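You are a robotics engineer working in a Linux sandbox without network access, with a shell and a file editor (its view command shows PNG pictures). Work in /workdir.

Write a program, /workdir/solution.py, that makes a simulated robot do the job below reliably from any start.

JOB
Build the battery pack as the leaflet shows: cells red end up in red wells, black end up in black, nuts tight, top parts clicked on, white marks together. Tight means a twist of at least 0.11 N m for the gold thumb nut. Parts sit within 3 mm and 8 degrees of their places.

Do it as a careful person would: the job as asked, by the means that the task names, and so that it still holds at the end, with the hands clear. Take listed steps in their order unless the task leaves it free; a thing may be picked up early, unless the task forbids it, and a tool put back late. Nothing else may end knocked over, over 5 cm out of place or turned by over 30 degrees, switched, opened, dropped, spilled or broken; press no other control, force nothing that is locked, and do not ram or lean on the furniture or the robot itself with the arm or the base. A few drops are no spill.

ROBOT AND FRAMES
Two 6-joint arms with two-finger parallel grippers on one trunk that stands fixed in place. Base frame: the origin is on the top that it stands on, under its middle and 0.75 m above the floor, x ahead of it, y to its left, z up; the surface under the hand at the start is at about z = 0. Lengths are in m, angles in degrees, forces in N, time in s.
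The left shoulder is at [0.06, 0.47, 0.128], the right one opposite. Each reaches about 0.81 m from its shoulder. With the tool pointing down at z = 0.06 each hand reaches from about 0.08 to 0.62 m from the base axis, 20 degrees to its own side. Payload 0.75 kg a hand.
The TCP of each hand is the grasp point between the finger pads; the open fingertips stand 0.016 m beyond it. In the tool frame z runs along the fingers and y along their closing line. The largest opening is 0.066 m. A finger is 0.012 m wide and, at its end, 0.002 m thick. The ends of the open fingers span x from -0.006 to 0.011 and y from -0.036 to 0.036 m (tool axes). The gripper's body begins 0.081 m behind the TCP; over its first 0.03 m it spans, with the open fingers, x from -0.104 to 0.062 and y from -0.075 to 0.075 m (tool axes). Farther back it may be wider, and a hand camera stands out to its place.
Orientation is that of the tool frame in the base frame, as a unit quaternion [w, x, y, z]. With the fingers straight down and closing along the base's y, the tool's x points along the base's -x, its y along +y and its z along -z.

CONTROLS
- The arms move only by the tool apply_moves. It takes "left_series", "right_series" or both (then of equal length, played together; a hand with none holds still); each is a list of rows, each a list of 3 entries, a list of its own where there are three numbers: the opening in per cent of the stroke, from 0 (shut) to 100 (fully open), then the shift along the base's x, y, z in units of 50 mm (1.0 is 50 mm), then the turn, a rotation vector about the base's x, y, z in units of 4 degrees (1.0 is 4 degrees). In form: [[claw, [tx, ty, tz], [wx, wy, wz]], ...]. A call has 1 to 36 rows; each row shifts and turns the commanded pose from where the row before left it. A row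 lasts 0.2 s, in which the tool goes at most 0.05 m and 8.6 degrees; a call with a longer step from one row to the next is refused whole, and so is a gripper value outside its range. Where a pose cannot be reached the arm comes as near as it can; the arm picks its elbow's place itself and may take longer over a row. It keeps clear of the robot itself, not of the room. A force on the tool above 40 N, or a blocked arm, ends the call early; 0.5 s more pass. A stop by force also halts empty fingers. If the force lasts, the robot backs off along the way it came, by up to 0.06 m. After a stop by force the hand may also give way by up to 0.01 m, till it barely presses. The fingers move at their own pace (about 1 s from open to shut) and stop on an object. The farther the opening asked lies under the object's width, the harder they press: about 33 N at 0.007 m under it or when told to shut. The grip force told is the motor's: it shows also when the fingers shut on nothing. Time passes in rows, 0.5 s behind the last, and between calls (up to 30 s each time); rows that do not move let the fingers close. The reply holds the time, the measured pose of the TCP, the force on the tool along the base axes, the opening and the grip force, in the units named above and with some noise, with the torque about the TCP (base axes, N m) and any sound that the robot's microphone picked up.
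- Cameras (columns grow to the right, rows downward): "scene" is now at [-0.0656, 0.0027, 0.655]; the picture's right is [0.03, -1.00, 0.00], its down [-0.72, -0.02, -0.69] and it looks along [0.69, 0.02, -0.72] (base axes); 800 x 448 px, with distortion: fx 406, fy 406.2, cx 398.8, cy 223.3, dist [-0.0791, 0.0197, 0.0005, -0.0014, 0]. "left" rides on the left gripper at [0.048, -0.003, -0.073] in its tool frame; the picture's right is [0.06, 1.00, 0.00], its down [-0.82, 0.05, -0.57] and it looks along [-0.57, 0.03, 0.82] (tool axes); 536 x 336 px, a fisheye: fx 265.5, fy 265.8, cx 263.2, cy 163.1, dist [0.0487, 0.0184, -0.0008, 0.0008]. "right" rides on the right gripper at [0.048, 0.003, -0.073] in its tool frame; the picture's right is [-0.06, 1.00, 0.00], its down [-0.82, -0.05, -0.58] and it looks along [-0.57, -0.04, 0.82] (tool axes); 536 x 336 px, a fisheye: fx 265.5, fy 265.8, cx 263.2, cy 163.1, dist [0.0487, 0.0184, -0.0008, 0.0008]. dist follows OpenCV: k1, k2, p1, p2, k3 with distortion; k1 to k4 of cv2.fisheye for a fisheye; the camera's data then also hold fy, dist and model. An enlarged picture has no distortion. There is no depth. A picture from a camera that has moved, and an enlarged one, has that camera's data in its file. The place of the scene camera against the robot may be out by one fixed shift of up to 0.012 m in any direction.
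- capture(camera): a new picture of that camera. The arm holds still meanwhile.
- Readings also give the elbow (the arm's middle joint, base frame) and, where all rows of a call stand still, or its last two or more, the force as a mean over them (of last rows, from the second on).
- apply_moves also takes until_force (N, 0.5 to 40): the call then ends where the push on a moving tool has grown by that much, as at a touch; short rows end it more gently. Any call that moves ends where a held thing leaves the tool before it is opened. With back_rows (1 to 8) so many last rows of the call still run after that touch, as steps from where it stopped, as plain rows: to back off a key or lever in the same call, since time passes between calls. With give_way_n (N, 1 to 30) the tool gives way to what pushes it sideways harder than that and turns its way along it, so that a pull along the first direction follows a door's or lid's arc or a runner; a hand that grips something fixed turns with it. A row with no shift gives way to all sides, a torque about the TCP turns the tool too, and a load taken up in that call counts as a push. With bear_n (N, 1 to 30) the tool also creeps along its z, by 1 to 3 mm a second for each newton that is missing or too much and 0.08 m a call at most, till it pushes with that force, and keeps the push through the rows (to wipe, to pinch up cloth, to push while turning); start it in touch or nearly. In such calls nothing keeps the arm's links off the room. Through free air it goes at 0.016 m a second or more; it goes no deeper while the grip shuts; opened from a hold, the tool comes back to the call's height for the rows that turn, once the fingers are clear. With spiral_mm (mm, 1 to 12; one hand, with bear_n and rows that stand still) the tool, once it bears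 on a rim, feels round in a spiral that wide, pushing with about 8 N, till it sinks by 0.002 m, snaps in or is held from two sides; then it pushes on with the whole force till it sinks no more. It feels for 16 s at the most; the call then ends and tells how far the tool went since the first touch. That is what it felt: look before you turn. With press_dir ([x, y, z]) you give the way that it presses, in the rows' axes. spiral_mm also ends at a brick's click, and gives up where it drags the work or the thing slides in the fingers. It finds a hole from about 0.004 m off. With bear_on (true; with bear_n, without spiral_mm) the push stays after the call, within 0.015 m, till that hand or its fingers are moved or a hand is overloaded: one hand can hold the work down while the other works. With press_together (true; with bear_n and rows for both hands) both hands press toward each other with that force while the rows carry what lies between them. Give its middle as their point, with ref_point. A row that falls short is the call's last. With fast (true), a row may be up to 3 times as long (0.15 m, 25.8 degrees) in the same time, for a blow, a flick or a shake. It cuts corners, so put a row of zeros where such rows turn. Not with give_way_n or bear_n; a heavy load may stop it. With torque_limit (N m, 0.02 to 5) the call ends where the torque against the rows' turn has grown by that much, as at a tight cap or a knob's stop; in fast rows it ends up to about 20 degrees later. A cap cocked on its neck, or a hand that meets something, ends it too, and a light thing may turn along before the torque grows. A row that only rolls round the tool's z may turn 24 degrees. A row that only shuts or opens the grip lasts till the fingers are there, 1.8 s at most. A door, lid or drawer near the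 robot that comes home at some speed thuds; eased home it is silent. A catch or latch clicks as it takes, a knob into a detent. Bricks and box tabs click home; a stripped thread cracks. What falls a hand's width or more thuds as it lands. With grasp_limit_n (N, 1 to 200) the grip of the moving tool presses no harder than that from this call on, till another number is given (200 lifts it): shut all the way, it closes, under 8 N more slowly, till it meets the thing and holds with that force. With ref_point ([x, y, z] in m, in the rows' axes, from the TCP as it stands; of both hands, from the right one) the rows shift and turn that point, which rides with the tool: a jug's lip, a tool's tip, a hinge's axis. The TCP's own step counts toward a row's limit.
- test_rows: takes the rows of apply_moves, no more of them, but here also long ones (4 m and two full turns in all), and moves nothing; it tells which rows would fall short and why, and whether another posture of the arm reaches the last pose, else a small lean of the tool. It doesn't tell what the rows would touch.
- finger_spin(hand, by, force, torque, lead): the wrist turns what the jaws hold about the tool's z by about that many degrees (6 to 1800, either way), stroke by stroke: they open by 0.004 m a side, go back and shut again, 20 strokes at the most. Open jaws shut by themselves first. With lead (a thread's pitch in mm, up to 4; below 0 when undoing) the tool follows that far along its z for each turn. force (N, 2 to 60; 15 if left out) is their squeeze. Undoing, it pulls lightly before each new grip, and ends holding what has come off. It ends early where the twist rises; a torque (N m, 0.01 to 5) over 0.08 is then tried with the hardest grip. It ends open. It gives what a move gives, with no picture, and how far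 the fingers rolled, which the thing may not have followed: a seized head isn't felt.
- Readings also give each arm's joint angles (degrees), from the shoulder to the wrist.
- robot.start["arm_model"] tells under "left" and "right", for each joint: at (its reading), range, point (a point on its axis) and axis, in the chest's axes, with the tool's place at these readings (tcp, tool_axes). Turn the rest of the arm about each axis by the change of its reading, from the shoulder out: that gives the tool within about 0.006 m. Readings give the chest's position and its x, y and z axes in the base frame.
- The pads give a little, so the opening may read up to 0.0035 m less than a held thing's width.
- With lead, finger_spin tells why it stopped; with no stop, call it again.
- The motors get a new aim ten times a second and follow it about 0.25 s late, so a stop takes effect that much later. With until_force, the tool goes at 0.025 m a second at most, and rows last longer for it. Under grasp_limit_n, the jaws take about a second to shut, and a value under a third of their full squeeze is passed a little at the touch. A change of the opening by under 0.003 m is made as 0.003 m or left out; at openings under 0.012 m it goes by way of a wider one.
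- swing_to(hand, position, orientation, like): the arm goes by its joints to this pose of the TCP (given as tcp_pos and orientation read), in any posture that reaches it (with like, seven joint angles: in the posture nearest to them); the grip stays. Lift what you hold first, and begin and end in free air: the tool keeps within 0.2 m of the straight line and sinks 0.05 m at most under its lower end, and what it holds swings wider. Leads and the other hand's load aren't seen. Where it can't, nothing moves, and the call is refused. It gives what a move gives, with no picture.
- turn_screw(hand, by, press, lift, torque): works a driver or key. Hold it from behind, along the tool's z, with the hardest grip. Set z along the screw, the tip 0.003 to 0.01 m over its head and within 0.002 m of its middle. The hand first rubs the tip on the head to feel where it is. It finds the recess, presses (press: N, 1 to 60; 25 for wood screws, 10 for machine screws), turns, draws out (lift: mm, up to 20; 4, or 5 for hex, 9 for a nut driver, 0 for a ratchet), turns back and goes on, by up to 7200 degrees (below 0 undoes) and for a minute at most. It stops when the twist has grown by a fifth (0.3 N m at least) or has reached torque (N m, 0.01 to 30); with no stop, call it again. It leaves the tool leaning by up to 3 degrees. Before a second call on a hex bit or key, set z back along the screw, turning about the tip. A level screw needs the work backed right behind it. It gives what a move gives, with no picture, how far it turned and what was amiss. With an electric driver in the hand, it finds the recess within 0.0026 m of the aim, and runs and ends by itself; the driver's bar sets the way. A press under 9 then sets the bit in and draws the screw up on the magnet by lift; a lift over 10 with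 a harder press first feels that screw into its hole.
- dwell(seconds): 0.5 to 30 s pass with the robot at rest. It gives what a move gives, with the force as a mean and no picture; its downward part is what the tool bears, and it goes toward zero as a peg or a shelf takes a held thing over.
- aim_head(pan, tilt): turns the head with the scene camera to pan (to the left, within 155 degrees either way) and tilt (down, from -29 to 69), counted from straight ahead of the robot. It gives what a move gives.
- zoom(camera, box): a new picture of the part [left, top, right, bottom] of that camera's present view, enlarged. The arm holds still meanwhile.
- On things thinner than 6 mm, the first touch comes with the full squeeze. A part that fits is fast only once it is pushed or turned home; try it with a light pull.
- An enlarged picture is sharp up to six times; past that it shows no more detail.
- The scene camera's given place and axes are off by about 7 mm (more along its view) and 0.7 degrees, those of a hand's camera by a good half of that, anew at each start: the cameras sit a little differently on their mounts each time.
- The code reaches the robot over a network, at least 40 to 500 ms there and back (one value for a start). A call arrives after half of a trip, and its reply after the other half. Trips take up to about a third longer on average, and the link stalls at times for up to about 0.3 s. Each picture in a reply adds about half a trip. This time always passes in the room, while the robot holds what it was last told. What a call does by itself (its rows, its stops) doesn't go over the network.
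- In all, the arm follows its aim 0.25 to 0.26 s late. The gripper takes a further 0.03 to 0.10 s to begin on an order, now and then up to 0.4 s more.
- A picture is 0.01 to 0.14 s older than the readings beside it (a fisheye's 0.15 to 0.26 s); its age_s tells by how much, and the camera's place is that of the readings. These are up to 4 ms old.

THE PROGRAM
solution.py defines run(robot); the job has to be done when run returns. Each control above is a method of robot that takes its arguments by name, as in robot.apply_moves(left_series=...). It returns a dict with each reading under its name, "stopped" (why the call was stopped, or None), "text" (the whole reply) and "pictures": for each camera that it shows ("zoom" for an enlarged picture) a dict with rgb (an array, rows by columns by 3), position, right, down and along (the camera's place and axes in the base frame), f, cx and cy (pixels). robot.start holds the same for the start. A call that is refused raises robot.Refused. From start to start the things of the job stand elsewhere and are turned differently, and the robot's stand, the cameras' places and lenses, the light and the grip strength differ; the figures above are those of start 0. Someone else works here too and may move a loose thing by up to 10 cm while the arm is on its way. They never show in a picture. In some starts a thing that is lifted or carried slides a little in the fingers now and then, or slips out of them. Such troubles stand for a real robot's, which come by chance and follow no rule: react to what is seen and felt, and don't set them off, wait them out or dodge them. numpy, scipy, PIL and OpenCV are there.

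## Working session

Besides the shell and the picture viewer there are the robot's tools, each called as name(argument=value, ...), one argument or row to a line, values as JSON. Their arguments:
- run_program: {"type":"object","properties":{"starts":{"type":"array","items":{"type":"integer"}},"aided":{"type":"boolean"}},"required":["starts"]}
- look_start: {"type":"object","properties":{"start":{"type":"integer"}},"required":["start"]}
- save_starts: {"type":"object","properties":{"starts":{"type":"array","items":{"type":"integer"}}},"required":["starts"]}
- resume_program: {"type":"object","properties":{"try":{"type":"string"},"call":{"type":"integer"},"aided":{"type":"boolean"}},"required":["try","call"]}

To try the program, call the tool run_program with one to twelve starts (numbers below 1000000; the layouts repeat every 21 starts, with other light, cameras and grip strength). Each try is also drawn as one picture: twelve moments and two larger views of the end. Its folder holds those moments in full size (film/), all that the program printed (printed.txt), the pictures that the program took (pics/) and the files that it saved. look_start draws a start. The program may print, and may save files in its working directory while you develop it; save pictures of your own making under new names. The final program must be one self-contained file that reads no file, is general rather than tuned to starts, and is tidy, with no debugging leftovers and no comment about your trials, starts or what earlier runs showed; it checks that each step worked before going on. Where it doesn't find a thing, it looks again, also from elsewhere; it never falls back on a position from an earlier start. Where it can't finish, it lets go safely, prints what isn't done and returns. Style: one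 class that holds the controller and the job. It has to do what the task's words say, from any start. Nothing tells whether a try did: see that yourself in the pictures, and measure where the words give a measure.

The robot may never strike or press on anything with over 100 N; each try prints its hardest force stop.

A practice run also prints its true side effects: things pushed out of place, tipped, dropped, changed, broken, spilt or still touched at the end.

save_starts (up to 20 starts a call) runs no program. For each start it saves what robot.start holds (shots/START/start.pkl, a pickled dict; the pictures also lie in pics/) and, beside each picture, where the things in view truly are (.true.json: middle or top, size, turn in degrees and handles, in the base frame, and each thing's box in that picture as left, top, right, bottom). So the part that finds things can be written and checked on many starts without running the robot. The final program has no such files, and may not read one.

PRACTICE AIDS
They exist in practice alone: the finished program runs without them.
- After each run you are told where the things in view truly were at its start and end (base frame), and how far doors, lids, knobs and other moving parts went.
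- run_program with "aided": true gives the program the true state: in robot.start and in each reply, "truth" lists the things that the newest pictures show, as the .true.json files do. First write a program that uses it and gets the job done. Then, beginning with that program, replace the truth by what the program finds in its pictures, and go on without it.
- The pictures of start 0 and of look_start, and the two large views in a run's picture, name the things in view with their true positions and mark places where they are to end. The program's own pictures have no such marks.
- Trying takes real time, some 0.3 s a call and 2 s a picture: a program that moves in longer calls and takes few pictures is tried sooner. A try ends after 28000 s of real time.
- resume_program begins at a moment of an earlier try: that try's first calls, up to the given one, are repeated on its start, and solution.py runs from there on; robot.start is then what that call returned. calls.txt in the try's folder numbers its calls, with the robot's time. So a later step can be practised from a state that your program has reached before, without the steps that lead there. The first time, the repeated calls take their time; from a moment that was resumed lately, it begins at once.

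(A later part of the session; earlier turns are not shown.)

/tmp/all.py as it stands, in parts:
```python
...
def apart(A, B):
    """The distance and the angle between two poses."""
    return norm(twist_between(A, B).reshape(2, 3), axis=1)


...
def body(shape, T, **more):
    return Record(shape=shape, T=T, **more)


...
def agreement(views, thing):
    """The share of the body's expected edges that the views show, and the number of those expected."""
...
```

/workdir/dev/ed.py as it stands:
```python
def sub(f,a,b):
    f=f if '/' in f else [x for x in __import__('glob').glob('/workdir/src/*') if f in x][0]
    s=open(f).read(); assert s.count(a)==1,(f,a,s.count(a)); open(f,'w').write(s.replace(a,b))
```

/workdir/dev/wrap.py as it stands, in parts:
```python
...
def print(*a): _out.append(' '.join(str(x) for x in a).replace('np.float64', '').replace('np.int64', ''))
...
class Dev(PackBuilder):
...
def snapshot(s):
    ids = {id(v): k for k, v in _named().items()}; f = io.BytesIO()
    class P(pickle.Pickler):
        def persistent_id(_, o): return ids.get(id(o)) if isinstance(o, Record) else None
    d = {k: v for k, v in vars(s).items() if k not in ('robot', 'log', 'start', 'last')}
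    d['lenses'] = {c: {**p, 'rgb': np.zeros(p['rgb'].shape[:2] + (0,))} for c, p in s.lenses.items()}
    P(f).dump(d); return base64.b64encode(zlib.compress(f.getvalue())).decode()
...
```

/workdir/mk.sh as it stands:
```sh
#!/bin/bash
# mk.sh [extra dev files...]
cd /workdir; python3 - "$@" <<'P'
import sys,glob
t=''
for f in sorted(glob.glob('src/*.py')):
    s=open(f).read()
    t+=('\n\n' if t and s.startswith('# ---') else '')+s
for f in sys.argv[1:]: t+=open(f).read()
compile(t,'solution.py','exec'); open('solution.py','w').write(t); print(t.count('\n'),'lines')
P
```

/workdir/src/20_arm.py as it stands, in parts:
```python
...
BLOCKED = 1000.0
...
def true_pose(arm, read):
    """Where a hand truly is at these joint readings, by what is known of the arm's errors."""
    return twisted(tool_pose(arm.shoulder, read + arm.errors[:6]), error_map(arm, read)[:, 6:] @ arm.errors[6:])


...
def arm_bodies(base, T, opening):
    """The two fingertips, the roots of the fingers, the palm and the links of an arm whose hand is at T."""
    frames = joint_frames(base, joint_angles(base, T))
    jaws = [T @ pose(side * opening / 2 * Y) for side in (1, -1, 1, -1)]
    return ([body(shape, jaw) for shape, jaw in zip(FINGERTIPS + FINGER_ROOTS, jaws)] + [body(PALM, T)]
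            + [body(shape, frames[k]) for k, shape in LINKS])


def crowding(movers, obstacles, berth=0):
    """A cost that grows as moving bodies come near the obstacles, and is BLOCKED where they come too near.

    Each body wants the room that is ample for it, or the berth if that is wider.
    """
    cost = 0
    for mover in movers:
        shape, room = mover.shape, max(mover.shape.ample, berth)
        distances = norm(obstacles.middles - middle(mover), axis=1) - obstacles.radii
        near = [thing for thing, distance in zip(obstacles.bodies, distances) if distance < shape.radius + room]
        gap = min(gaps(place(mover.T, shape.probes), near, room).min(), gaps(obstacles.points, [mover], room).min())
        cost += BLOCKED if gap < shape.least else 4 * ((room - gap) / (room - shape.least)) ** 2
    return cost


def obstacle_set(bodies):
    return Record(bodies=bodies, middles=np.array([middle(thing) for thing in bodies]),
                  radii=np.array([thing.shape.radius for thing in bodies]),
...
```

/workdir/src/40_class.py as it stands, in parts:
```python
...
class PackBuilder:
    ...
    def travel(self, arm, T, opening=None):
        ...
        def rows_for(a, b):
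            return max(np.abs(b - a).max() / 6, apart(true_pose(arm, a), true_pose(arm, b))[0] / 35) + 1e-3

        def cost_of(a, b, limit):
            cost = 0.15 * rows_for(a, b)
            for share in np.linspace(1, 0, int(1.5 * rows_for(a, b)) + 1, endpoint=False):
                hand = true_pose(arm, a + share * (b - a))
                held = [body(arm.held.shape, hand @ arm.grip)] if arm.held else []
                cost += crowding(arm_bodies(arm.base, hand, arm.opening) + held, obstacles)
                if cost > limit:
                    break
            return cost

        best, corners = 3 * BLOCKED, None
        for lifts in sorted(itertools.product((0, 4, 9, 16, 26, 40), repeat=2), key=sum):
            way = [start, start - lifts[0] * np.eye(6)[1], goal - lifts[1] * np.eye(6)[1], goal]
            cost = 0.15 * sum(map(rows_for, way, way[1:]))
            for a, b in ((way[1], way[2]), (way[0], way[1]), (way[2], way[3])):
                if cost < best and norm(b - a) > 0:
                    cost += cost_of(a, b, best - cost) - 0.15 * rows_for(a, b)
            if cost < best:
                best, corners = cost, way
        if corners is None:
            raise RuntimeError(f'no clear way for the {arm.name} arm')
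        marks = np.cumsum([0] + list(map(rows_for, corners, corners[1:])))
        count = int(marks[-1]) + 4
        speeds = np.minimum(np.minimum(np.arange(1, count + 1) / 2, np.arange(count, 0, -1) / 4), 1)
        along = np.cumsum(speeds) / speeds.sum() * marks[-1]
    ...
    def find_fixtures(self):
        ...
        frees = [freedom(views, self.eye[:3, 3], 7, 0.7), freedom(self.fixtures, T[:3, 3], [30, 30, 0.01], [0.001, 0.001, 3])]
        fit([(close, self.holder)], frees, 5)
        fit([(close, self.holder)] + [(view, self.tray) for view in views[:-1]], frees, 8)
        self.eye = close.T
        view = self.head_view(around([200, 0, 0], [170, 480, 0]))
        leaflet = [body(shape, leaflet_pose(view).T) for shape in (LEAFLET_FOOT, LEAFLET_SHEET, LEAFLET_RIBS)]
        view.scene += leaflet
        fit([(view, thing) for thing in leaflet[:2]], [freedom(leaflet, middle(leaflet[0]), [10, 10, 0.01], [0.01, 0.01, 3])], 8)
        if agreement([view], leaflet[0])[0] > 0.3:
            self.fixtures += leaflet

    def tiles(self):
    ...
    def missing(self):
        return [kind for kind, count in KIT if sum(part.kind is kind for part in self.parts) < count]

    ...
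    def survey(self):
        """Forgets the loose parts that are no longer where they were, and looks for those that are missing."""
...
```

View /workdir/v/a.png

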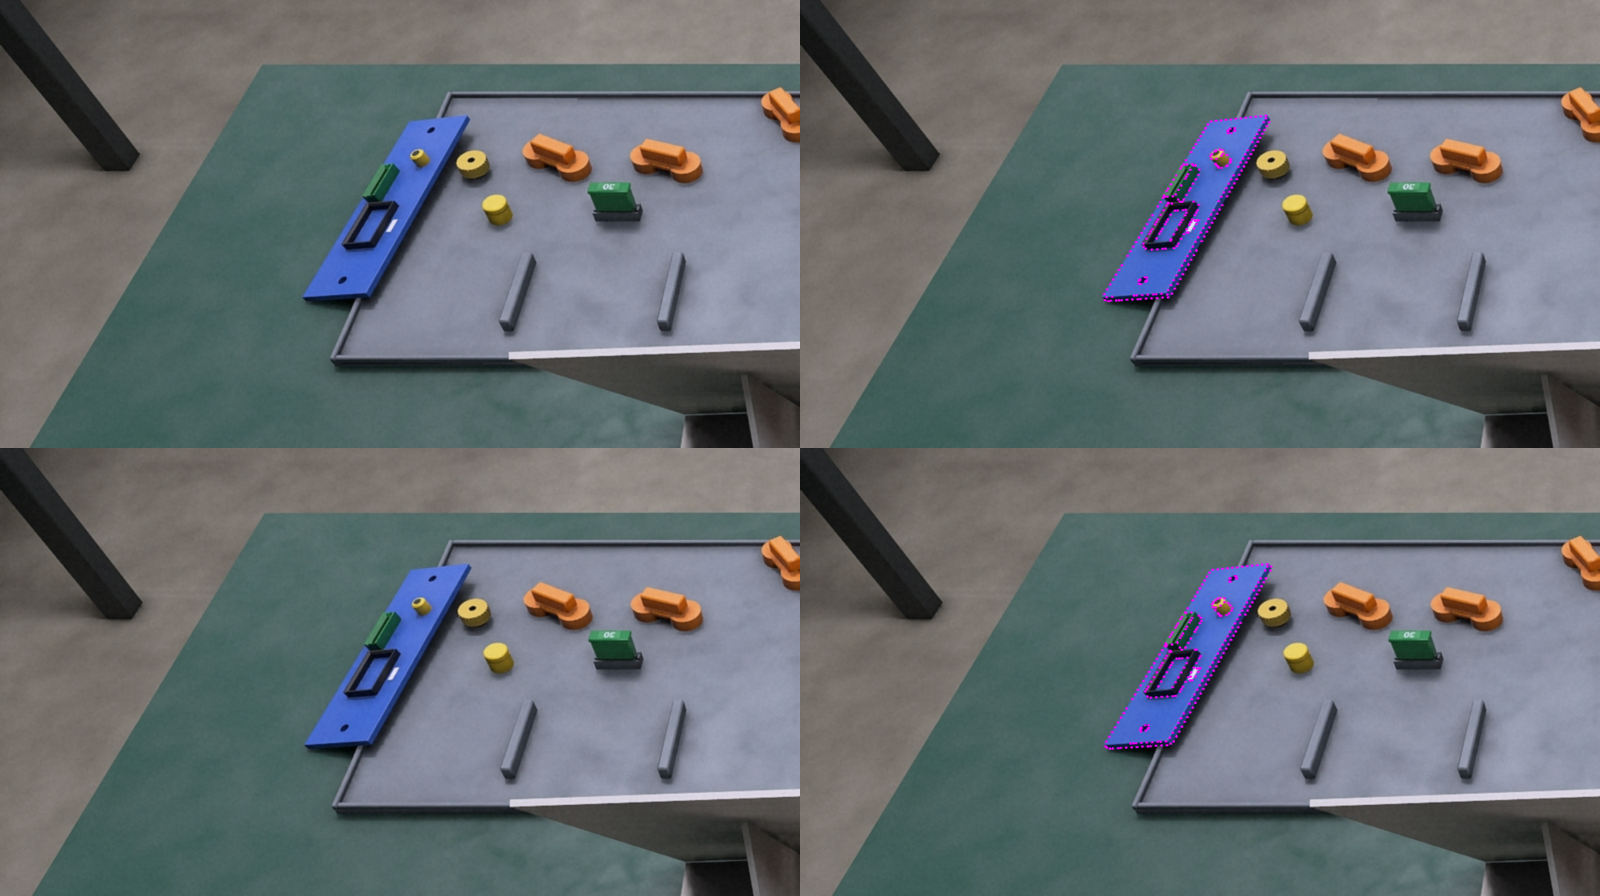

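```bash
cd /workdir; cat dev/e9.py; python3 - <<'E'
exec(open('/workdir/dev/ed.py').read())
sub('40_class','''            cost = 0.15 * rows_for(a, b)
            for share in np.linspace(1, 0, int(1.5 * rows_for(a, b)) + 1, endpoint=False):
                hand = true_pose(arm, a + share * (b - a))
                held = [body(arm.held.shape, hand @ arm.grip)] if arm.held else []
                cost += crowding(arm_bodies(arm.base, hand, arm.opening) + held, obstacles)
                if cost > limit:
                    break
            return cost

        best, corners = 3 * BLOCKED, None
''','''            cost = 0
            for share in np.linspace(1, 0, int(1.5 * rows_for(a, b)) + 1, endpoint=False):
                hand = true_pose(arm, a + share * (b - a))
                movers = arm_bodies(arm.base, hand, arm.opening) + ([body(arm.held.shape, hand @ arm.grip)] if arm.held else [])
                gone, left = apart(hand, arm.T)[0], apart(hand, T)[0]
                cost += min(crowding(movers, obstacles, min(25, 0.4 * gone, 0.4 * left)), 100 if gone < 30 else BLOCKED)
                if cost > limit:
                    break
            return cost

        best, corners = BLOCKED, None
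''')
sub('40_class',"cost += cost_of(a, b, best - cost) - 0.15 * rows_for(a, b)","cost += cost_of(a, b, best - cost)")
sub('40_class','''        if agreement([view], leaflet[0])[0] > 0.3:
            self.fixtures += leaflet
''','''        if agreement([view], leaflet[0])[0] < 0.4:
            raise RuntimeError('the leaflet was not found')
        self.fixtures += leaflet
''')
E
cat > dev/e9.py <<'E'

UPTO = 0
_b = Dev.build
def _build(s):
    _b(s); s.survey(); open('snap_0.txt', 'w').write(f'{s.n} ' + snapshot(s)); print('missing', [k.name for k in s.missing()])
Dev.build = _build
E
./mk.sh dev/wrap.py dev/e9.py
```

```text
UPTO = 0
1958 lines
```

run_program(
  starts=[6,7,8,10,11,12,13,14,15,16,17,18],
)

```text
start 6: the program ran to its end; ended at 97 s after 62 calls; force stops 0; side effects: none; picture: runs/024_start6/film.png
truly, at the start (base frame, m): pack cell middle [0.554, -0.104, 0.038], turned -170.0 degrees; pack cell middle [0.575, -0.195, 0.038], turned 90.0 degrees; pack cell middle [0.571, -0.339, 0.038], turned -14.0 degrees; pack cell middle [0.412, -0.089, 0.038], turned 40.0 degrees; pack cell middle [0.515, -0.195, 0.038], turned 90.0 degrees; pack cell middle [0.53, -0.333, 0.038], turned -174.0 degrees; cell spacer frame middle [0.415, -0.22, 0.022], turned 90.0 degrees; cell link middle [0.385, 0.018, 0.016], turned 66.0 degrees; cell link middle [0.489, 0.235, 0.016], turned 121.0 degrees; cell link middle [0.451, 0.405, 0.016], turned -75.0 degrees; pack cover middle [0.41, 0.28, 0.025], turned 90.0 degrees; gold thumb nut middle [0.585, -0.379, 0.012], turned -71.0 degrees; gold thumb nut middle [0.511, 0.408, 0.012], turned -63.0 degrees; balance module middle [0.58, 0.144, 0.011], turned 21.0 degrees; green plug-in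 fuse middle [0.606, 0.384, 0.01], turned -46.0 degrees; yellow dust cap middle [0.53, 0.306, 0.013], turned 74.0 degrees
truly, at the end (base frame, m): pack cell middle [0.554, -0.104, 0.038], turned -170.0 degrees; pack cell middle [0.575, -0.195, 0.038], turned 90.0 degrees; pack cell middle [0.571, -0.339, 0.038], turned -14.0 degrees; pack cell middle [0.412, -0.089, 0.038], turned 40.0 degrees; pack cell middle [0.515, -0.195, 0.038], turned 90.0 degrees; pack cell middle [0.53, -0.333, 0.038], turned -174.0 degrees; cell spacer frame middle [0.415, -0.22, 0.022], turned 90.0 degrees; cell link middle [0.385, 0.018, 0.016], turned 66.0 degrees; cell link middle [0.489, 0.235, 0.016], turned 121.0 degrees; cell link middle [0.451, 0.405, 0.016], turned -75.0 degrees; pack cover middle [0.41, 0.28, 0.025], turned 90.0 degrees; gold thumb nut middle [0.585, -0.379, 0.012], turned -71.0 degrees; gold thumb nut middle [0.511, 0.408, 0.012], turned -63.0 degrees; balance module middle [0.58, 0.144, 0.011], turned 21.0 degrees; green plug-in fuse middle [0.606, 0.384, 0.01], turned -46.0 degrees; yellow dust cap middle [0.53, 0.306, 0.013], turned 74.0 degrees

start 7: the program ran to its end; ended at 98 s after 62 calls; force stops 0; side effects: none; picture: runs/024_start7/film.png
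truly, at the start (base frame, m): pack cell middle [0.625, -0.14, 0.038], turned 90.0 degrees; pack cell middle [0.625, -0.195, 0.038], turned 90.0 degrees; pack cell middle [0.635, -0.3, 0.038], turned 167.0 degrees; pack cell middle [0.451, 0.029, 0.038], turned -19.0 degrees; pack cell middle [0.565, -0.195, 0.038], turned 90.0 degrees; pack cell middle [0.53, -0.327, 0.038], turned 51.0 degrees; cell spacer frame middle [0.465, -0.22, 0.022], turned 90.0 degrees; cell link middle [0.435, 0.137, 0.016], turned -55.0 degrees; cell link middle [0.564, 0.24, 0.016], turned -102.0 degrees; cell link middle [0.592, 0.325, 0.016], turned 22.0 degrees; pack cover middle [0.417, 0.318, 0.022], turned -80.0 degrees; gold thumb nut middle [0.633, -0.366, 0.012], turned 167.0 degrees; gold thumb nut middle [0.575, 0.459, 0.009], turned 125.0 degrees; balance module middle [0.656, 0.129, 0.011], turned -95.0 degrees; green plug-in fuse middle [0.663, 0.36, 0.011], turned -68.0 degrees; yellow dust cap middle [0.508, 0.416, 0.013], turned 147.0 degrees
truly, at the end (base frame, m): pack cell middle [0.625, -0.14, 0.038], turned 90.0 degrees; pack cell middle [0.625, -0.195, 0.038], turned 90.0 degrees; pack cell middle [0.635, -0.3, 0.038], turned 167.0 degrees; pack cell middle [0.451, 0.029, 0.038], turned -19.0 degrees; pack cell middle [0.565, -0.195, 0.038], turned 90.0 degrees; pack cell middle [0.53, -0.327, 0.038], turned 51.0 degrees; cell spacer frame middle [0.465, -0.22, 0.022], turned 90.0 degrees; cell link middle [0.435, 0.137, 0.016], turned -55.0 degrees; cell link middle [0.564, 0.24, 0.016], turned -102.0 degrees; cell link middle [0.592, 0.325, 0.016], turned 22.0 degrees; pack cover middle [0.417, 0.318, 0.022], turned -80.0 degrees; gold thumb nut middle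 [0.633, -0.366, 0.012], turned 167.0 degrees; gold thumb nut middle [0.575, 0.459, 0.009], turned 125.0 degrees; balance module middle [0.656, 0.129, 0.011], turned -95.0 degrees; green plug-in fuse middle [0.663, 0.36, 0.011], turned -68.0 degrees; yellow dust cap middle [0.508, 0.416, 0.013], turned 147.0 degrees

start 8: the program ran to its end; ended at 80 s after 62 calls; force stops 0; side effects: none; picture: runs/024_start8/film.png
truly, at the start (base frame, m): pack cell middle [0.603, -0.065, 0.038], turned 145.0 degrees; pack cell middle [0.575, -0.195, 0.038], turned 90.0 degrees; pack cell middle [0.575, -0.25, 0.038], turned 90.0 degrees; pack cell middle [0.45, -0.091, 0.038], turned -49.0 degrees; pack cell middle [0.515, -0.195, 0.038], turned 90.0 degrees; pack cell middle [0.462, -0.331, 0.038], turned 1.0 degrees; cell spacer frame middle [0.415, -0.22, 0.022], turned 90.0 degrees; cell link middle [0.445, 0.181, 0.016], turned 16.0 degrees; cell link middle [0.376, 0.187, 0.016], turned -13.0 degrees; cell link middle [0.552, 0.293, 0.016], turned 0.0 degrees; pack cover middle [0.371, 0.363, 0.021], turned 173.0 degrees; gold thumb nut middle [0.565, -0.32, 0.012], turned 90.0 degrees; gold thumb nut middle [0.528, 0.43, 0.012], turned 39.0 degrees; balance module middle [0.398, 0.024, 0.011], turned 145.0 degrees; green plug-in fuse middle [0.506, 0.314, 0.01], turned 161.0 degrees; yellow dust cap middle [0.516, 0.379, 0.013], turned 147.0 degrees
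truly, at the end (base frame, m): pack cell middle [0.603, -0.065, 0.038], turned 145.0 degrees; pack cell middle [0.575, -0.195, 0.038], turned 90.0 degrees; pack cell middle [0.575, -0.25, 0.038], turned 90.0 degrees; pack cell middle [0.45, -0.091, 0.038], turned -49.0 degrees; pack cell middle [0.515, -0.195, 0.038], turned 90.0 degrees; pack cell middle [0.462, -0.331, 0.038], turned 1.0 degrees; cell spacer frame middle [0.415, -0.22, 0.022], turned 90.0 degrees; cell link middle [0.445, 0.181, 0.016], turned 16.0 degrees; cell link middle [0.376, 0.187, 0.016], turned -13.0 degrees; cell link middle [0.552, 0.293, 0.016], turned 0.0 degrees; pack cover middle [0.371, 0.363, 0.021], turned 173.0 degrees; gold thumb nut middle [0.565, -0.32, 0.012], turned 90.0 degrees; gold thumb nut middle [0.528, 0.43, 0.012], turned 39.0 degrees; balance module middle [0.398, 0.024, 0.011], turned 145.0 degrees; green plug-in fuse middle [0.506, 0.314, 0.01], turned 161.0 degrees; yellow dust cap middle [0.516, 0.379, 0.013], turned 147.0 degrees

start 10: the program ran to its end; ended at 98 s after 62 calls; force stops 0; side effects: none; picture: runs/024_start10/film.png
truly, at the start (base frame, m): pack cell middle [0.525, -0.14, 0.038], turned 90.0 degrees; pack cell middle [0.525, -0.195, 0.038], turned 90.0 degrees; pack cell middle [0.525, -0.286, 0.038], turned -44.0 degrees; pack cell middle [0.332, -0.018, 0.038], turned -26.0 degrees; pack cell middle [0.465, -0.195, 0.038], turned 90.0 degrees; pack cell middle [0.465, -0.25, 0.038], turned 90.0 degrees; cell spacer frame middle [0.365, -0.22, 0.022], turned 90.0 degrees; cell link middle [0.284, 0.292, 0.011], turned -172.0 degrees; cell link middle [0.515, 0.25, 0.016], turned 90.0 degrees; cell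 link middle [0.487, 0.466, 0.011], turned -87.0 degrees; pack cover middle [0.574, 0.389, 0.018], turned -78.0 degrees; gold thumb nut middle [0.535, -0.419, 0.007], turned -34.0 degrees; gold thumb nut middle [0.467, 0.321, 0.012], turned -104.0 degrees; balance module middle [0.349, 0.138, 0.011], turned 92.0 degrees; green plug-in fuse middle [0.402, 0.294, 0.01], turned 41.0 degrees; yellow dust cap middle [0.409, 0.419, 0.013], turned -110.0 degrees
truly, at the end (base frame, m): pack cell middle [0.525, -0.14, 0.038], turned 90.0 degrees; pack cell middle [0.525, -0.195, 0.038], turned 90.0 degrees; pack cell middle [0.525, -0.286, 0.038], turned -44.0 degrees; pack cell middle [0.332, -0.018, 0.038], turned -26.0 degrees; pack cell middle [0.465, -0.195, 0.038], turned 90.0 degrees; pack cell middle [0.465, -0.25, 0.038], turned 90.0 degrees; cell spacer frame middle [0.365, -0.22, 0.022], turned 90.0 degrees; cell link middle [0.284, 0.292, 0.011], turned -172.0 degrees; cell link middle [0.515, 0.25, 0.016], turned 90.0 degrees; cell link middle [0.487, 0.466, 0.011], turned -87.0 degrees; pack cover middle [0.574, 0.389, 0.018], turned -78.0 degrees; gold thumb nut middle [0.535, -0.419, 0.007], turned -34.0 degrees; gold thumb nut middle [0.467, 0.321, 0.012], turned -104.0 degrees; balance module middle [0.349, 0.138, 0.011], turned 92.0 degrees; green plug-in fuse middle [0.402, 0.294, 0.01], turned 41.0 degrees; yellow dust cap middle [0.409, 0.419, 0.013], turned -110.0 degrees

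start 11: the program ran to its end; ended at 78 s after 62 calls; force stops 0; side effects: none; picture: runs/024_start11/film.png
truly, at the start (base frame, m): pack cell middle [0.652, -0.087, 0.038], turned -45.0 degrees; pack cell middle [0.625, -0.195, 0.038], turned 90.0 degrees; pack cell middle [0.625, -0.25, 0.038], turned 90.0 degrees; pack cell middle [0.451, 0.112, 0.038], turned 171.0 degrees; pack cell middle [0.565, -0.195, 0.038], turned 90.0 degrees; pack cell middle [0.565, -0.25, 0.038], turned 90.0 degrees; cell spacer frame middle [0.465, -0.22, 0.022], turned 90.0 degrees; cell link middle [0.438, 0.05, 0.016], turned 2.0 degrees; cell link middle [0.68, 0.143, 0.015], turned -106.0 degrees; cell link middle [0.612, 0.333, 0.016], turned 117.0 degrees; pack cover middle [0.46, 0.28, 0.025], turned 90.0 degrees; gold thumb nut middle [0.624, -0.329, 0.012], turned 18.0 degrees; gold thumb nut middle [0.547, 0.425, 0.012], turned -85.0 degrees; balance module middle [0.699, 0.408, 0.006], turned -87.0 degrees; green plug-in fuse middle [0.503, 0.395, 0.01], turned 14.0 degrees; yellow dust cap middle [0.547, 0.389, 0.013], turned 73.0 degrees
truly, at the end (base frame, m): pack cell middle [0.652, -0.087, 0.038], turned -45.0 degrees; pack cell middle [0.625, -0.195, 0.038], turned 90.0 degrees; pack cell middle [0.625, -0.25, 0.038], turned 90.0 degrees; pack cell middle [0.451, 0.112, 0.038], turned 171.0 degrees; pack cell middle [0.565, -0.195, 0.038], turned 90.0 degrees; pack cell middle [0.565, -0.25, 0.038], turned 90.0 degrees; cell spacer frame middle [0.465, -0.22, 0.022], turned 90.0 degrees; cell link middle [0.438, 0.05, 0.016], turned 2.0 degrees; cell link middle [0.68, 0.143, 0.015], turned -106.0 degrees; cell link middle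 [0.612, 0.333, 0.016], turned 117.0 degrees; pack cover middle [0.46, 0.28, 0.025], turned 90.0 degrees; gold thumb nut middle [0.624, -0.329, 0.012], turned 18.0 degrees; gold thumb nut middle [0.547, 0.425, 0.012], turned -85.0 degrees; balance module middle [0.699, 0.408, 0.006], turned -87.0 degrees; green plug-in fuse middle [0.503, 0.395, 0.01], turned 14.0 degrees; yellow dust cap middle [0.547, 0.389, 0.013], turned 73.0 degrees

start 12: the program ran to its end; ended at 88 s after 60 calls; force stops 0; side effects: none; picture: runs/024_start12/film.png
truly, at the start (base frame, m): pack cell middle [0.575, -0.102, 0.038], turned 179.0 degrees; pack cell middle [0.575, -0.195, 0.038], turned 90.0 degrees; pack cell middle [0.554, -0.292, 0.038], turned -170.0 degrees; pack cell middle [0.397, 0.048, 0.038], turned -123.0 degrees; pack cell middle [0.515, -0.195, 0.038], turned 90.0 degrees; pack cell middle [0.513, -0.339, 0.038], turned 76.0 degrees; cell spacer frame middle [0.415, -0.22, 0.022], turned 90.0 degrees; cell link middle [0.383, 0.096, 0.016], turned -101.0 degrees; cell link middle [0.61, 0.16, 0.016], turned -1.0 degrees; cell link middle [0.565, 0.31, 0.016], turned 90.0 degrees; pack cover middle [0.421, 0.406, 0.02], turned 86.0 degrees; gold thumb nut middle [0.622, 0.462, 0.007], turned 74.0 degrees; balance module middle [0.383, -0.026, 0.011], turned 79.0 degrees; green plug-in fuse middle [0.519, 0.391, 0.01], turned -37.0 degrees; yellow dust cap middle [0.507, 0.336, 0.013], turned -2.0 degrees; battery pack leaflet middle [0.213, 0.095, 0.133], turned 85.0 degrees
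truly, at the end (base frame, m): pack cell middle [0.575, -0.102, 0.038], turned 179.0 degrees; pack cell middle [0.575, -0.195, 0.038], turned 90.0 degrees; pack cell middle [0.554, -0.292, 0.038], turned -170.0 degrees; pack cell middle [0.397, 0.048, 0.038], turned -123.0 degrees; pack cell middle [0.515, -0.195, 0.038], turned 90.0 degrees; pack cell middle [0.513, -0.339, 0.038], turned 76.0 degrees; cell spacer frame middle [0.415, -0.22, 0.022], turned 90.0 degrees; cell link middle [0.383, 0.096, 0.016], turned -101.0 degrees; cell link middle [0.61, 0.16, 0.016], turned -1.0 degrees; cell link middle [0.565, 0.31, 0.016], turned 90.0 degrees; pack cover middle [0.421, 0.406, 0.02], turned 86.0 degrees; gold thumb nut middle [0.59, -0.309, 0.012], turned 15.0 degrees; gold thumb nut middle [0.622, 0.462, 0.007], turned 74.0 degrees; balance module middle [0.383, -0.026, 0.011], turned 79.0 degrees; green plug-in fuse middle [0.519, 0.391, 0.01], turned -37.0 degrees; yellow dust cap middle [0.507, 0.336, 0.013], turned -2.0 degrees

start 13: the program ran to its end; ended at 77 s after 61 calls; force stops 0; side effects: none; picture: runs/024_start13/film.png
truly, at the start (base frame, m): pack cell middle [0.556, -0.092, 0.038], turned -23.0 degrees; pack cell middle [0.575, -0.195, 0.038], turned 90.0 degrees; pack cell middle [0.55, -0.323, 0.038], turned 43.0 degrees; pack cell middle [0.515, -0.14, 0.038], turned 90.0 degrees; pack cell middle [0.515, -0.195, 0.038], turned 90.0 degrees; pack cell middle [0.505, -0.307, 0.038], turned -147.0 degrees; cell spacer frame middle [0.415, -0.22, 0.022], turned 90.0 degrees; cell link middle [0.4, 0.077, 0.016], turned 155.0 degrees; cell link middle [0.596, 0.211, 0.016], turned -63.0 degrees; cell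 link middle [0.61, 0.333, 0.016], turned 178.0 degrees; pack cover middle [0.41, 0.28, 0.025], turned 90.0 degrees; gold thumb nut middle [0.609, -0.333, 0.012], turned 121.0 degrees; gold thumb nut middle [0.492, 0.396, 0.012], turned 120.0 degrees; balance module middle [0.498, 0.219, 0.011], turned -24.0 degrees; green plug-in fuse middle [0.588, 0.412, 0.01], turned -30.0 degrees; yellow dust cap middle [0.501, 0.337, 0.013], turned -116.0 degrees
truly, at the end (base frame, m): pack cell middle [0.556, -0.092, 0.038], turned -23.0 degrees; pack cell middle [0.575, -0.195, 0.038], turned 90.0 degrees; pack cell middle [0.55, -0.323, 0.038], turned 43.0 degrees; pack cell middle [0.515, -0.14, 0.038], turned 90.0 degrees; pack cell middle [0.515, -0.195, 0.038], turned 90.0 degrees; pack cell middle [0.505, -0.307, 0.038], turned -147.0 degrees; cell spacer frame middle [0.415, -0.22, 0.022], turned 90.0 degrees; cell link middle [0.4, 0.077, 0.016], turned 155.0 degrees; cell link middle [0.596, 0.211, 0.016], turned -63.0 degrees; cell link middle [0.61, 0.333, 0.016], turned 178.0 degrees; pack cover middle [0.41, 0.28, 0.025], turned 90.0 degrees; gold thumb nut middle [0.609, -0.333, 0.012], turned 121.0 degrees; gold thumb nut middle [0.492, 0.396, 0.012], turned 120.0 degrees; balance module middle [0.498, 0.219, 0.011], turned -24.0 degrees; green plug-in fuse middle [0.588, 0.412, 0.01], turned -30.0 degrees; yellow dust cap middle [0.501, 0.337, 0.013], turned -116.0 degrees

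start 14: the program ran to its end; ended at 74 s after 62 calls; force stops 0; side effects: none; picture: runs/024_start14/film.png
truly, at the start (base frame, m): pack cell middle [0.484, -0.091, 0.038], turned -162.0 degrees; pack cell middle [0.525, -0.195, 0.038], turned 90.0 degrees; pack cell middle [0.525, -0.25, 0.038], turned 90.0 degrees; pack cell middle [0.346, 0.07, 0.038], turned -160.0 degrees; pack cell middle [0.428, -0.219, 0.038], turned -62.0 degrees; pack cell middle [0.465, -0.25, 0.038], turned 90.0 degrees; cell spacer frame middle [0.365, -0.22, 0.022], turned 90.0 degrees; cell link middle [0.439, 0.178, 0.016], turned 24.0 degrees; cell link middle [0.541, 0.219, 0.016], turned 123.0 degrees; cell link middle [0.453, 0.412, 0.016], turned 26.0 degrees; pack cover middle [0.344, 0.289, 0.025], turned 110.0 degrees; gold thumb nut middle [0.569, -0.357, 0.012], turned 57.0 degrees; gold thumb nut middle [0.542, 0.433, 0.012], turned 7.0 degrees; balance module middle [0.549, -0.029, 0.011], turned -178.0 degrees; green plug-in fuse middle [0.538, 0.296, 0.01], turned -47.0 degrees; yellow dust cap middle [0.538, 0.36, 0.013], turned 68.0 degrees
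truly, at the end (base frame, m): pack cell middle [0.484, -0.091, 0.038], turned -162.0 degrees; pack cell middle [0.525, -0.195, 0.038], turned 90.0 degrees; pack cell middle [0.525, -0.25, 0.038], turned 90.0 degrees; pack cell middle [0.346, 0.07, 0.038], turned -160.0 degrees; pack cell middle [0.428, -0.219, 0.038], turned -62.0 degrees; pack cell middle [0.465, -0.25, 0.038], turned 90.0 degrees; cell spacer frame middle [0.365, -0.22, 0.022], turned 90.0 degrees; cell link middle [0.439, 0.178, 0.016], turned 24.0 degrees; cell link middle [0.541, 0.219, 0.016], turned 123.0 degrees; cell link middle [0.453, 0.412, 0.016], turned 26.0 degrees; pack cover middle [0.344, 0.289, 0.025], turned 110.0 degrees; gold thumb nut middle [0.569, -0.357, 0.012], turned 57.0 degrees; gold thumb nut middle [0.542, 0.433, 0.012], turned 7.0 degrees; balance module middle [0.549, -0.029, 0.011], turned -178.0 degrees; green plug-in fuse middle [0.538, 0.296, 0.01], turned -47.0 degrees; yellow dust cap middle [0.538, 0.36, 0.013], turned 68.0 degrees

start 15: the program ran to its end; ended at 77 s after 62 calls; force stops 0; side effects: none; picture: runs/024_start15/film.png
truly, at the start (base frame, m): pack cell middle [0.546, -0.075, 0.038], turned -3.0 degrees; pack cell middle [0.525, -0.195, 0.038], turned 90.0 degrees; pack cell middle [0.551, -0.286, 0.038], turned 145.0 degrees; pack cell middle [0.465, -0.14, 0.038], turned 90.0 degrees; pack cell middle [0.465, -0.195, 0.038], turned 90.0 degrees; pack cell middle [0.456, -0.319, 0.038], turned 131.0 degrees; cell spacer frame middle [0.365, -0.22, 0.022], turned 90.0 degrees; cell link middle [0.341, 0.138, 0.016], turned -40.0 degrees; cell link middle [0.493, 0.255, 0.016], turned -65.0 degrees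; cell link middle [0.579, 0.321, 0.015], turned -64.0 degrees; pack cover middle [0.36, 0.28, 0.025], turned 90.0 degrees; gold thumb nut middle [0.543, -0.33, 0.012], turned 170.0 degrees; gold thumb nut middle [0.407, 0.44, 0.012], turned 68.0 degrees; balance module middle [0.593, -0.033, 0.006], turned 86.0 degrees; green plug-in fuse middle [0.556, 0.377, 0.01], turned -23.0 degrees; yellow dust cap middle [0.446, 0.394, 0.013], turned 41.0 degrees
truly, at the end (base frame, m): pack cell middle [0.546, -0.075, 0.038], turned -3.0 degrees; pack cell middle [0.525, -0.195, 0.038], turned 90.0 degrees; pack cell middle [0.551, -0.286, 0.038], turned 145.0 degrees; pack cell middle [0.465, -0.14, 0.038], turned 90.0 degrees; pack cell middle [0.465, -0.195, 0.038], turned 90.0 degrees; pack cell middle [0.456, -0.319, 0.038], turned 131.0 degrees; cell spacer frame middle [0.365, -0.22, 0.022], turned 90.0 degrees; cell link middle [0.341, 0.138, 0.016], turned -40.0 degrees; cell link middle [0.493, 0.255, 0.016], turned -65.0 degrees; cell link middle [0.579, 0.321, 0.015], turned -64.0 degrees; pack cover middle [0.36, 0.28, 0.025], turned 90.0 degrees; gold thumb nut middle [0.543, -0.33, 0.012], turned 170.0 degrees; gold thumb nut middle [0.407, 0.44, 0.012], turned 68.0 degrees; balance module middle [0.593, -0.033, 0.006], turned 86.0 degrees; green plug-in fuse middle [0.556, 0.377, 0.01], turned -23.0 degrees; yellow dust cap middle [0.446, 0.394, 0.013], turned 41.0 degrees

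start 16: the program ran to its end; ended at 82 s after 62 calls; force stops 0; side effects: none; picture: runs/024_start16/film.png
truly, at the start (base frame, m): pack cell middle [0.552, -0.019, 0.038], turned -130.0 degrees; pack cell middle [0.525, -0.195, 0.038], turned 90.0 degrees; pack cell middle [0.525, -0.25, 0.038], turned 90.0 degrees; pack cell middle [0.364, -0.018, 0.038], turned -99.0 degrees; pack cell middle [0.377, -0.102, 0.038], turned 156.0 degrees; pack cell middle [0.426, -0.338, 0.038], turned 73.0 degrees; cell spacer frame middle [0.365, -0.22, 0.022], turned 90.0 degrees; cell link middle [0.515, 0.19, 0.016], turned 90.0 degrees; cell link middle [0.532, 0.265, 0.016], turned 76.0 degrees; cell link middle [0.333, 0.285, 0.016], turned 77.0 degrees; pack cover middle [0.506, 0.436, 0.017], turned -121.0 degrees; gold thumb nut middle [0.533, -0.339, 0.012], turned -64.0 degrees; gold thumb nut middle [0.438, 0.339, 0.012], turned -46.0 degrees; balance module middle [0.44, 0.2, 0.011], turned 90.0 degrees; green plug-in fuse middle [0.53, 0.318, 0.01], turned -10.0 degrees; yellow dust cap middle [0.368, 0.401, 0.013], turned 46.0 degrees
truly, at the end (base frame, m): pack cell middle [0.552, -0.019, 0.038], turned -130.0 degrees; pack cell middle [0.525, -0.195, 0.038], turned 90.0 degrees; pack cell middle [0.525, -0.25, 0.038], turned 90.0 degrees; pack cell middle [0.364, -0.018, 0.038], turned -99.0 degrees; pack cell middle [0.377, -0.102, 0.038], turned 156.0 degrees; pack cell middle [0.426, -0.338, 0.038], turned 73.0 degrees; cell spacer frame middle [0.365, -0.22, 0.022], turned 90.0 degrees; cell link middle [0.515, 0.19, 0.016], turned 90.0 degrees; cell link middle [0.532, 0.265, 0.016], turned 76.0 degrees; cell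 link middle [0.333, 0.285, 0.016], turned 77.0 degrees; pack cover middle [0.506, 0.436, 0.017], turned -121.0 degrees; gold thumb nut middle [0.533, -0.339, 0.012], turned -64.0 degrees; gold thumb nut middle [0.438, 0.339, 0.012], turned -46.0 degrees; balance module middle [0.44, 0.2, 0.011], turned 90.0 degrees; green plug-in fuse middle [0.53, 0.318, 0.01], turned -10.0 degrees; yellow dust cap middle [0.368, 0.401, 0.013], turned 46.0 degrees

start 17: the program ran to its end; ended at 101 s after 62 calls; force stops 0; side effects: none; picture: runs/024_start17/film.png
truly, at the start (base frame, m): pack cell middle [0.508, -0.098, 0.038], turned 168.0 degrees; pack cell middle [0.525, -0.195, 0.038], turned 90.0 degrees; pack cell middle [0.525, -0.25, 0.038], turned 90.0 degrees; pack cell middle [0.349, 0.072, 0.038], turned -167.0 degrees; pack cell middle [0.465, -0.195, 0.038], turned 90.0 degrees; pack cell middle [0.435, -0.317, 0.038], turned 146.0 degrees; cell spacer frame middle [0.365, -0.22, 0.022], turned 90.0 degrees; cell link middle [0.58, 0.175, 0.015], turned 84.0 degrees; cell link middle [0.58, 0.263, 0.015], turned -94.0 degrees; cell link middle [0.545, 0.4, 0.016], turned -100.0 degrees; pack cover middle [0.335, 0.343, 0.024], turned -17.0 degrees; gold thumb nut middle [0.528, -0.317, 0.012], turned 138.0 degrees; gold thumb nut middle [0.382, 0.409, 0.012], turned -148.0 degrees; balance module middle [0.44, 0.2, 0.011], turned 90.0 degrees; green plug-in fuse middle [0.534, 0.472, 0.005], turned -11.0 degrees; yellow dust cap middle [0.486, 0.403, 0.013], turned -154.0 degrees
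truly, at the end (base frame, m): pack cell middle [0.508, -0.098, 0.038], turned 168.0 degrees; pack cell middle [0.525, -0.195, 0.038], turned 90.0 degrees; pack cell middle [0.525, -0.25, 0.038], turned 90.0 degrees; pack cell middle [0.349, 0.072, 0.038], turned -167.0 degrees; pack cell middle [0.465, -0.195, 0.038], turned 90.0 degrees; pack cell middle [0.435, -0.317, 0.038], turned 146.0 degrees; cell spacer frame middle [0.365, -0.22, 0.022], turned 90.0 degrees; cell link middle [0.58, 0.175, 0.015], turned 84.0 degrees; cell link middle [0.58, 0.263, 0.015], turned -94.0 degrees; cell link middle [0.545, 0.4, 0.016], turned -100.0 degrees; pack cover middle [0.335, 0.343, 0.024], turned -17.0 degrees; gold thumb nut middle [0.528, -0.317, 0.012], turned 138.0 degrees; gold thumb nut middle [0.382, 0.409, 0.012], turned -148.0 degrees; balance module middle [0.44, 0.2, 0.011], turned 90.0 degrees; green plug-in fuse middle [0.534, 0.472, 0.005], turned -11.0 degrees; yellow dust cap middle [0.486, 0.403, 0.013], turned -154.0 degrees

start 18: the program ran to its end; ended at 103 s after 62 calls; force stops 0; side effects: none; picture: runs/024_start18/film.png
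truly, at the start (base frame, m): pack cell middle [0.525, -0.14, 0.038], turned 90.0 degrees; pack cell middle [0.525, -0.195, 0.038], turned 90.0 degrees; pack cell middle [0.551, -0.291, 0.038], turned -38.0 degrees; pack cell middle [0.425, -0.148, 0.038], turned -128.0 degrees; pack cell middle [0.42, -0.224, 0.038], turned 8.0 degrees; pack cell middle [0.446, -0.314, 0.038], turned -89.0 degrees; cell spacer frame middle [0.365, -0.22, 0.022], turned 90.0 degrees; cell link middle [0.546, 0.059, 0.016], turned -23.0 degrees; cell link middle [0.345, 0.174, 0.016], turned 44.0 degrees; cell link middle [0.558, 0.449, 0.015], turned -171.0 degrees; pack cover middle [0.412, 0.433, 0.016], turned -167.0 degrees; gold thumb nut middle [0.552, -0.335, 0.012], turned -68.0 degrees; gold thumb nut middle [0.333, 0.292, 0.012], turned 84.0 degrees; balance module middle [0.425, 0.193, 0.011], turned -124.0 degrees; green plug-in fuse middle [0.414, 0.278, 0.01], turned -161.0 degrees; yellow dust cap middle [0.472, 0.356, 0.013], turned 4.0 degrees
truly, at the end (base frame, m): pack cell middle [0.525, -0.14, 0.038], turned 90.0 degrees; pack cell middle [0.525, -0.195, 0.038], turned 90.0 degrees; pack cell middle [0.551, -0.291, 0.038], turned -38.0 degrees; pack cell middle [0.425, -0.148, 0.038], turned -128.0 degrees; pack cell middle [0.42, -0.224, 0.038], turned 8.0 degrees; pack cell middle [0.446, -0.314, 0.038], turned -89.0 degrees; cell spacer frame middle [0.365, -0.22, 0.022], turned 90.0 degrees; cell link middle [0.546, 0.059, 0.016], turned -23.0 degrees; cell link middle [0.345, 0.174, 0.016], turned 44.0 degrees; cell link middle [0.558, 0.449, 0.015], turned -171.0 degrees; pack cover middle [0.412, 0.433, 0.016], turned -167.0 degrees; gold thumb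 nut middle [0.552, -0.335, 0.012], turned -68.0 degrees; gold thumb nut middle [0.333, 0.292, 0.012], turned 84.0 degrees; balance module middle [0.425, 0.193, 0.011], turned -124.0 degrees; green plug-in fuse middle [0.414, 0.278, 0.01], turned -161.0 degrees; yellow dust cap middle [0.472, 0.356, 0.013], turned 4.0 degrees
```

```bash
cd /workdir; for s in 6 7 8 10 11 12 13 14 15 16 17 18; do echo "== $s"; grep "tiles\|missing\|calib\|SURP\|rror" runs/024_start$s/dev.txt | cut -c1-260; done
```

```text
== 6
44 calib left [ 0.82 -0.01  0.33 -2.62 -0.18  3.93 -4.38  1.74 -0.03] mount [ 4.07 -1.75 -7.42 -0.19  0.26 -0.49]
59 calib right [ 0.31  0.03 -0.27 -1.56  0.21  0.08 -7.03  1.63 -1.21] mount [ 1.88  2.36 -3.66  0.25  0.07  0.58]
62  tiles H [  0.83 410.  ] cov:0.65/476 cel:0.91/108 cel:0.93/141 cel:0.88/108 cel:0.96/116 spa:0.76/716 lin:0.75/77 lin:0.87/129 mod:0.69/87 cap:0.92/62 cel:0.94/62 cel:0.93/56 nut:0.62/27 lin:0.87/60 fus:0.77/45 nut:0.71/32
missing []
== 7
44 calib left [ 0.57 -0.32 -0.06 -3.28  0.67 -0.18  2.36 13.89 -0.3 ] mount [-8.13 -5.17  5.39 -0.51  0.11 -0.22]
59 calib right [  1.15   0.17   0.02  -5.01  -2.75   1.11 -16.    13.97  -0.17] mount [-4.23  1.42  0.93  0.13  0.44  0.54]
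62  tiles H [  0.8 425. ] cov:0.72/349 cel:0.89/106 cel:0.90/113 cel:0.88/105 cel:0.94/68 spa:0.71/717 lin:0.90/131 lin:0.90/114 mod:0.72/72 cel:0.90/66 cel:0.93/68 nut:0.67/34 lin:0.89/115 fus:0.80/44 cap:0.91/33 nut:0.50/24
missing []
== 8
44 calib left [-0.45  0.03  0.28  1.94  1.39  1.64 -7.34 -5.63 -0.07] mount [ 3.15 -1.78 -2.47 -0.35  0.08 -0.44]
59 calib right [  0.04  -0.11   0.06  -0.64  -0.97   0.6  -16.82  -0.89  -0.77] mount [ 2.11  2.41 -0.62 -0.14  0.22  0.35]
62  tiles H [  0.81 424.  ] cel:0.93/57 cel:0.85/103 cel:0.86/108 cel:0.93/121 spa:0.76/783 lin:0.91/135 lin:0.79/138 lin:0.83/147 mod:0.91/91 cel:0.93/78 cel:0.96/91 nut:0.70/31 cov:0.75/268 fus:0.66/103 nut:0.71/32 cap:0.91/32
missing []
== 10
44 calib left [  0.7    0.02   0.18  -0.47   0.14  -2.34 -10.37   2.31  -0.05] mount [ 2.78 -2.18 -1.14 -0.23 -0.26  0.13]
59 calib right [ 0.   -0.08  0.2   1.38 -0.52 -1.08 -3.22  0.02  0.14] mount [-1.32  3.03 -0.44 -0.38  0.08  0.37]
62  tiles H [  0.77 412.  ] cov:0.76/367 cel:0.88/101 cel:0.89/106 cel:0.90/103 cel:0.94/67 spa:0.74/774 lin:0.86/112 fus:0.93/113 mod:0.56/135 cel:0.85/64 cel:0.90/95 nut:0.67/28 lin:0.80/126 lin:0.92/60 nut:0.78/62 cap:0.94/31
missing []
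== 11
44 calib left [ 0.06 -0.11  0.17  1.    0.29  2.16  3.77  4.61  0.04] mount [-3.56  3.66  5.2   0.21  0.34 -0.24]
59 calib right [-0.21 -0.04  0.08  1.38 -0.4   1.    4.74  4.45 -0.21] mount [  1.71   1.67 -14.66   0.35   0.29   0.26]
62  tiles H [  0.84 422.  ] cov:0.66/464 cel:0.94/79 cel:0.88/117 cel:0.92/109 cel:0.92/85 spa:0.71/713 lin:0.79/70 lin:0.84/62 cel:0.85/66 cel:0.87/58 nut:0.66/33 lin:0.85/83 fus:0.68/57 mod:0.74/63 nut:0.70/31 cap:0.91/31
missing []
== 12
42 calib left [-0.01 -0.05  0.11  0.1   0.11 -1.36  2.75  0.01 -0.27] mount [-3.5  -5.91 -0.29 -0.26 -0.08 -0.65]
57 calib right [ 0.89  0.07 -0.13 -3.2  -1.51  5.19 -5.07  2.87 -0.47] mount [-0.97  2.04 -4.32 -0.05  0.27  0.01]
60  tiles H [  0.83 414.  ] cel:0.98/139 cel:0.88/106 cel:0.89/112 cel:0.88/74 spa:0.77/756 lin:0.93/102 lin:0.92/127 lin:0.80/72 mod:0.88/102 cel:0.95/81 cel:0.95/77 cov:0.73/275 cap:0.85/24 nut:0.66/27
missing ['fuse', 'nut']
== 13
43 calib left [ 0.41 -0.11  0.13 -1.65 -2.89  2.11 -6.46  6.95 -0.05] mount [-2.42  1.4   2.56 -0.23  0.13 -0.22]
58 calib right [-1.12  0.07 -0.12  3.39  2.8  -3.38 11.31  1.92 -0.33] mount [-2.19  0.76  4.1   0.08  0.32 -0.04]
61  tiles H [  0.83 416.  ] cov:0.66/460 cel:0.89/100 cel:0.94/109 cel:0.92/110 cel:0.95/115 spa:0.78/731 lin:0.91/74 lin:0.93/123 mod:0.86/181 cel:0.96/79 cel:0.91/54 nut:0.57/26 lin:0.84/113 nut:0.76/36 cap:0.91/32
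missing ['fuse']
== 14
44 calib left [ 0.27 -0.24  0.02 -0.84 -1.96 -0.8  -2.87  1.11 -0.11] mount [-3.11  0.56  3.43 -0.23  0.38 -0.05]
59 calib right [ 0.13  0.01 -0.04  0.   -0.51  2.53  2.29 -0.71 -0.41] mount [-5.7   2.63  5.58  0.2   0.13  0.21]
62  tiles H [  0.84 423.  ] cov:0.79/459 cel:0.94/107 cel:0.95/120 cel:0.95/151 cel:0.94/79 spa:0.73/779 lin:0.84/133 lin:0.91/120 fus:0.75/94 mod:0.74/68 cel:0.94/112 cel:0.95/80 nut:0.70/31 lin:0.89/71 nut:0.70/35 cap:0.93/38
missing []
== 15
44 calib left [ 0.57 -0.09  0.22  0.77 -0.24  0.95  3.12  1.82 -0.04] mount [ 2.95  0.71 -1.99 -0.17 -0.14  0.22]
59 calib right [ 0.96  0.14 -0.06 -1.52 -0.77 -2.06  9.48  5.23 -0.11] mount [-5.87  2.12  8.03  0.46  0.16  0.09]
62  tiles H [  0.82 411.  ] cov:0.63/470 cel:0.95/82 cel:0.94/106 cel:0.93/111 cel:0.93/105 spa:0.75/760 lin:0.89/115 lin:0.94/103 lin:0.91/96 mod:0.79/71 cel:0.95/63 cel:0.95/63 nut:0.68/32 fus:0.82/54 nut:0.69/37 cap:0.91/30
missing []
== 16
44 calib left [ -1.48   0.09  -0.07   5.47  -2.34  -0.17 -11.8  -10.19  -0.03] mount [ 1.31 -0.59  1.   -0.05  0.47  0.11]
59 calib right [ 0.1  -0.07  0.1  -1.39 -0.07  0.86 -4.21 -2.46 -0.16] mount [ 5.22  2.6   1.04 -0.07  0.05  0.17]
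62  tiles H [  0.83 414.  ] cel:0.97/99 cel:0.93/55 cel:0.97/144 cel:0.91/64 spa:0.73/756 lin:0.87/144 lin:0.89/121 lin:0.91/120 fus:0.81/98 mod:0.97/171 cel:0.94/69 cel:0.95/103 nut:0.68/32 cov:0.68/261 nut:0.78/43 cap:0.94/33
missing []
== 17
44 calib left [  0.07  -0.01   0.06  -0.99   0.78  -0.42   4.48 -12.33  -0.28] mount [-8.26  1.3  -0.27 -0.33 -0.26 -0.35]
59 calib right [ -0.32  -0.09  -0.07   0.19  -1.84   0.5   -9.84 -13.03  -0.47] mount [ 0.11  2.92 -0.76  0.18 -0.02  0.08]
62  tiles H [  0.83 407.  ] cel:0.92/106 cel:0.94/134 cel:0.95/109 cel:0.94/77 spa:0.82/790 lin:0.93/134 lin:0.86/113 mod:0.96/176 cel:0.91/77 cel:0.89/110 nut:0.72/34 cov:0.76/338 lin:0.84/60 fus:0.68/51 nut:0.69/33 cap:0.94/30
missing []
== 18
44 calib left [ -0.48   0.1   -0.24   2.26  -1.26   1.05 -14.43  -6.94  -0.09] mount [ 4.33  0.5  -7.74 -0.29  0.34 -0.16]
59 calib right [  0.49  -0.    -0.01  -0.99  -1.66   0.74 -11.82  -3.39  -0.76] mount [-2.7   6.51  0.26  0.14  0.4   0.16]
62  tiles H [  0.82 410.  ] cel:0.96/99 cel:0.95/147 cel:0.91/102 cel:0.96/142 spa:0.76/788 lin:0.77/140 lin:0.89/63 fus:0.82/104 mod:0.84/175 cel:0.97/72 cel:0.94/79 nut:0.71/33 cov:0.74/274 lin:0.89/77 nut:0.74/68 cap:0.94/29
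missing []
```

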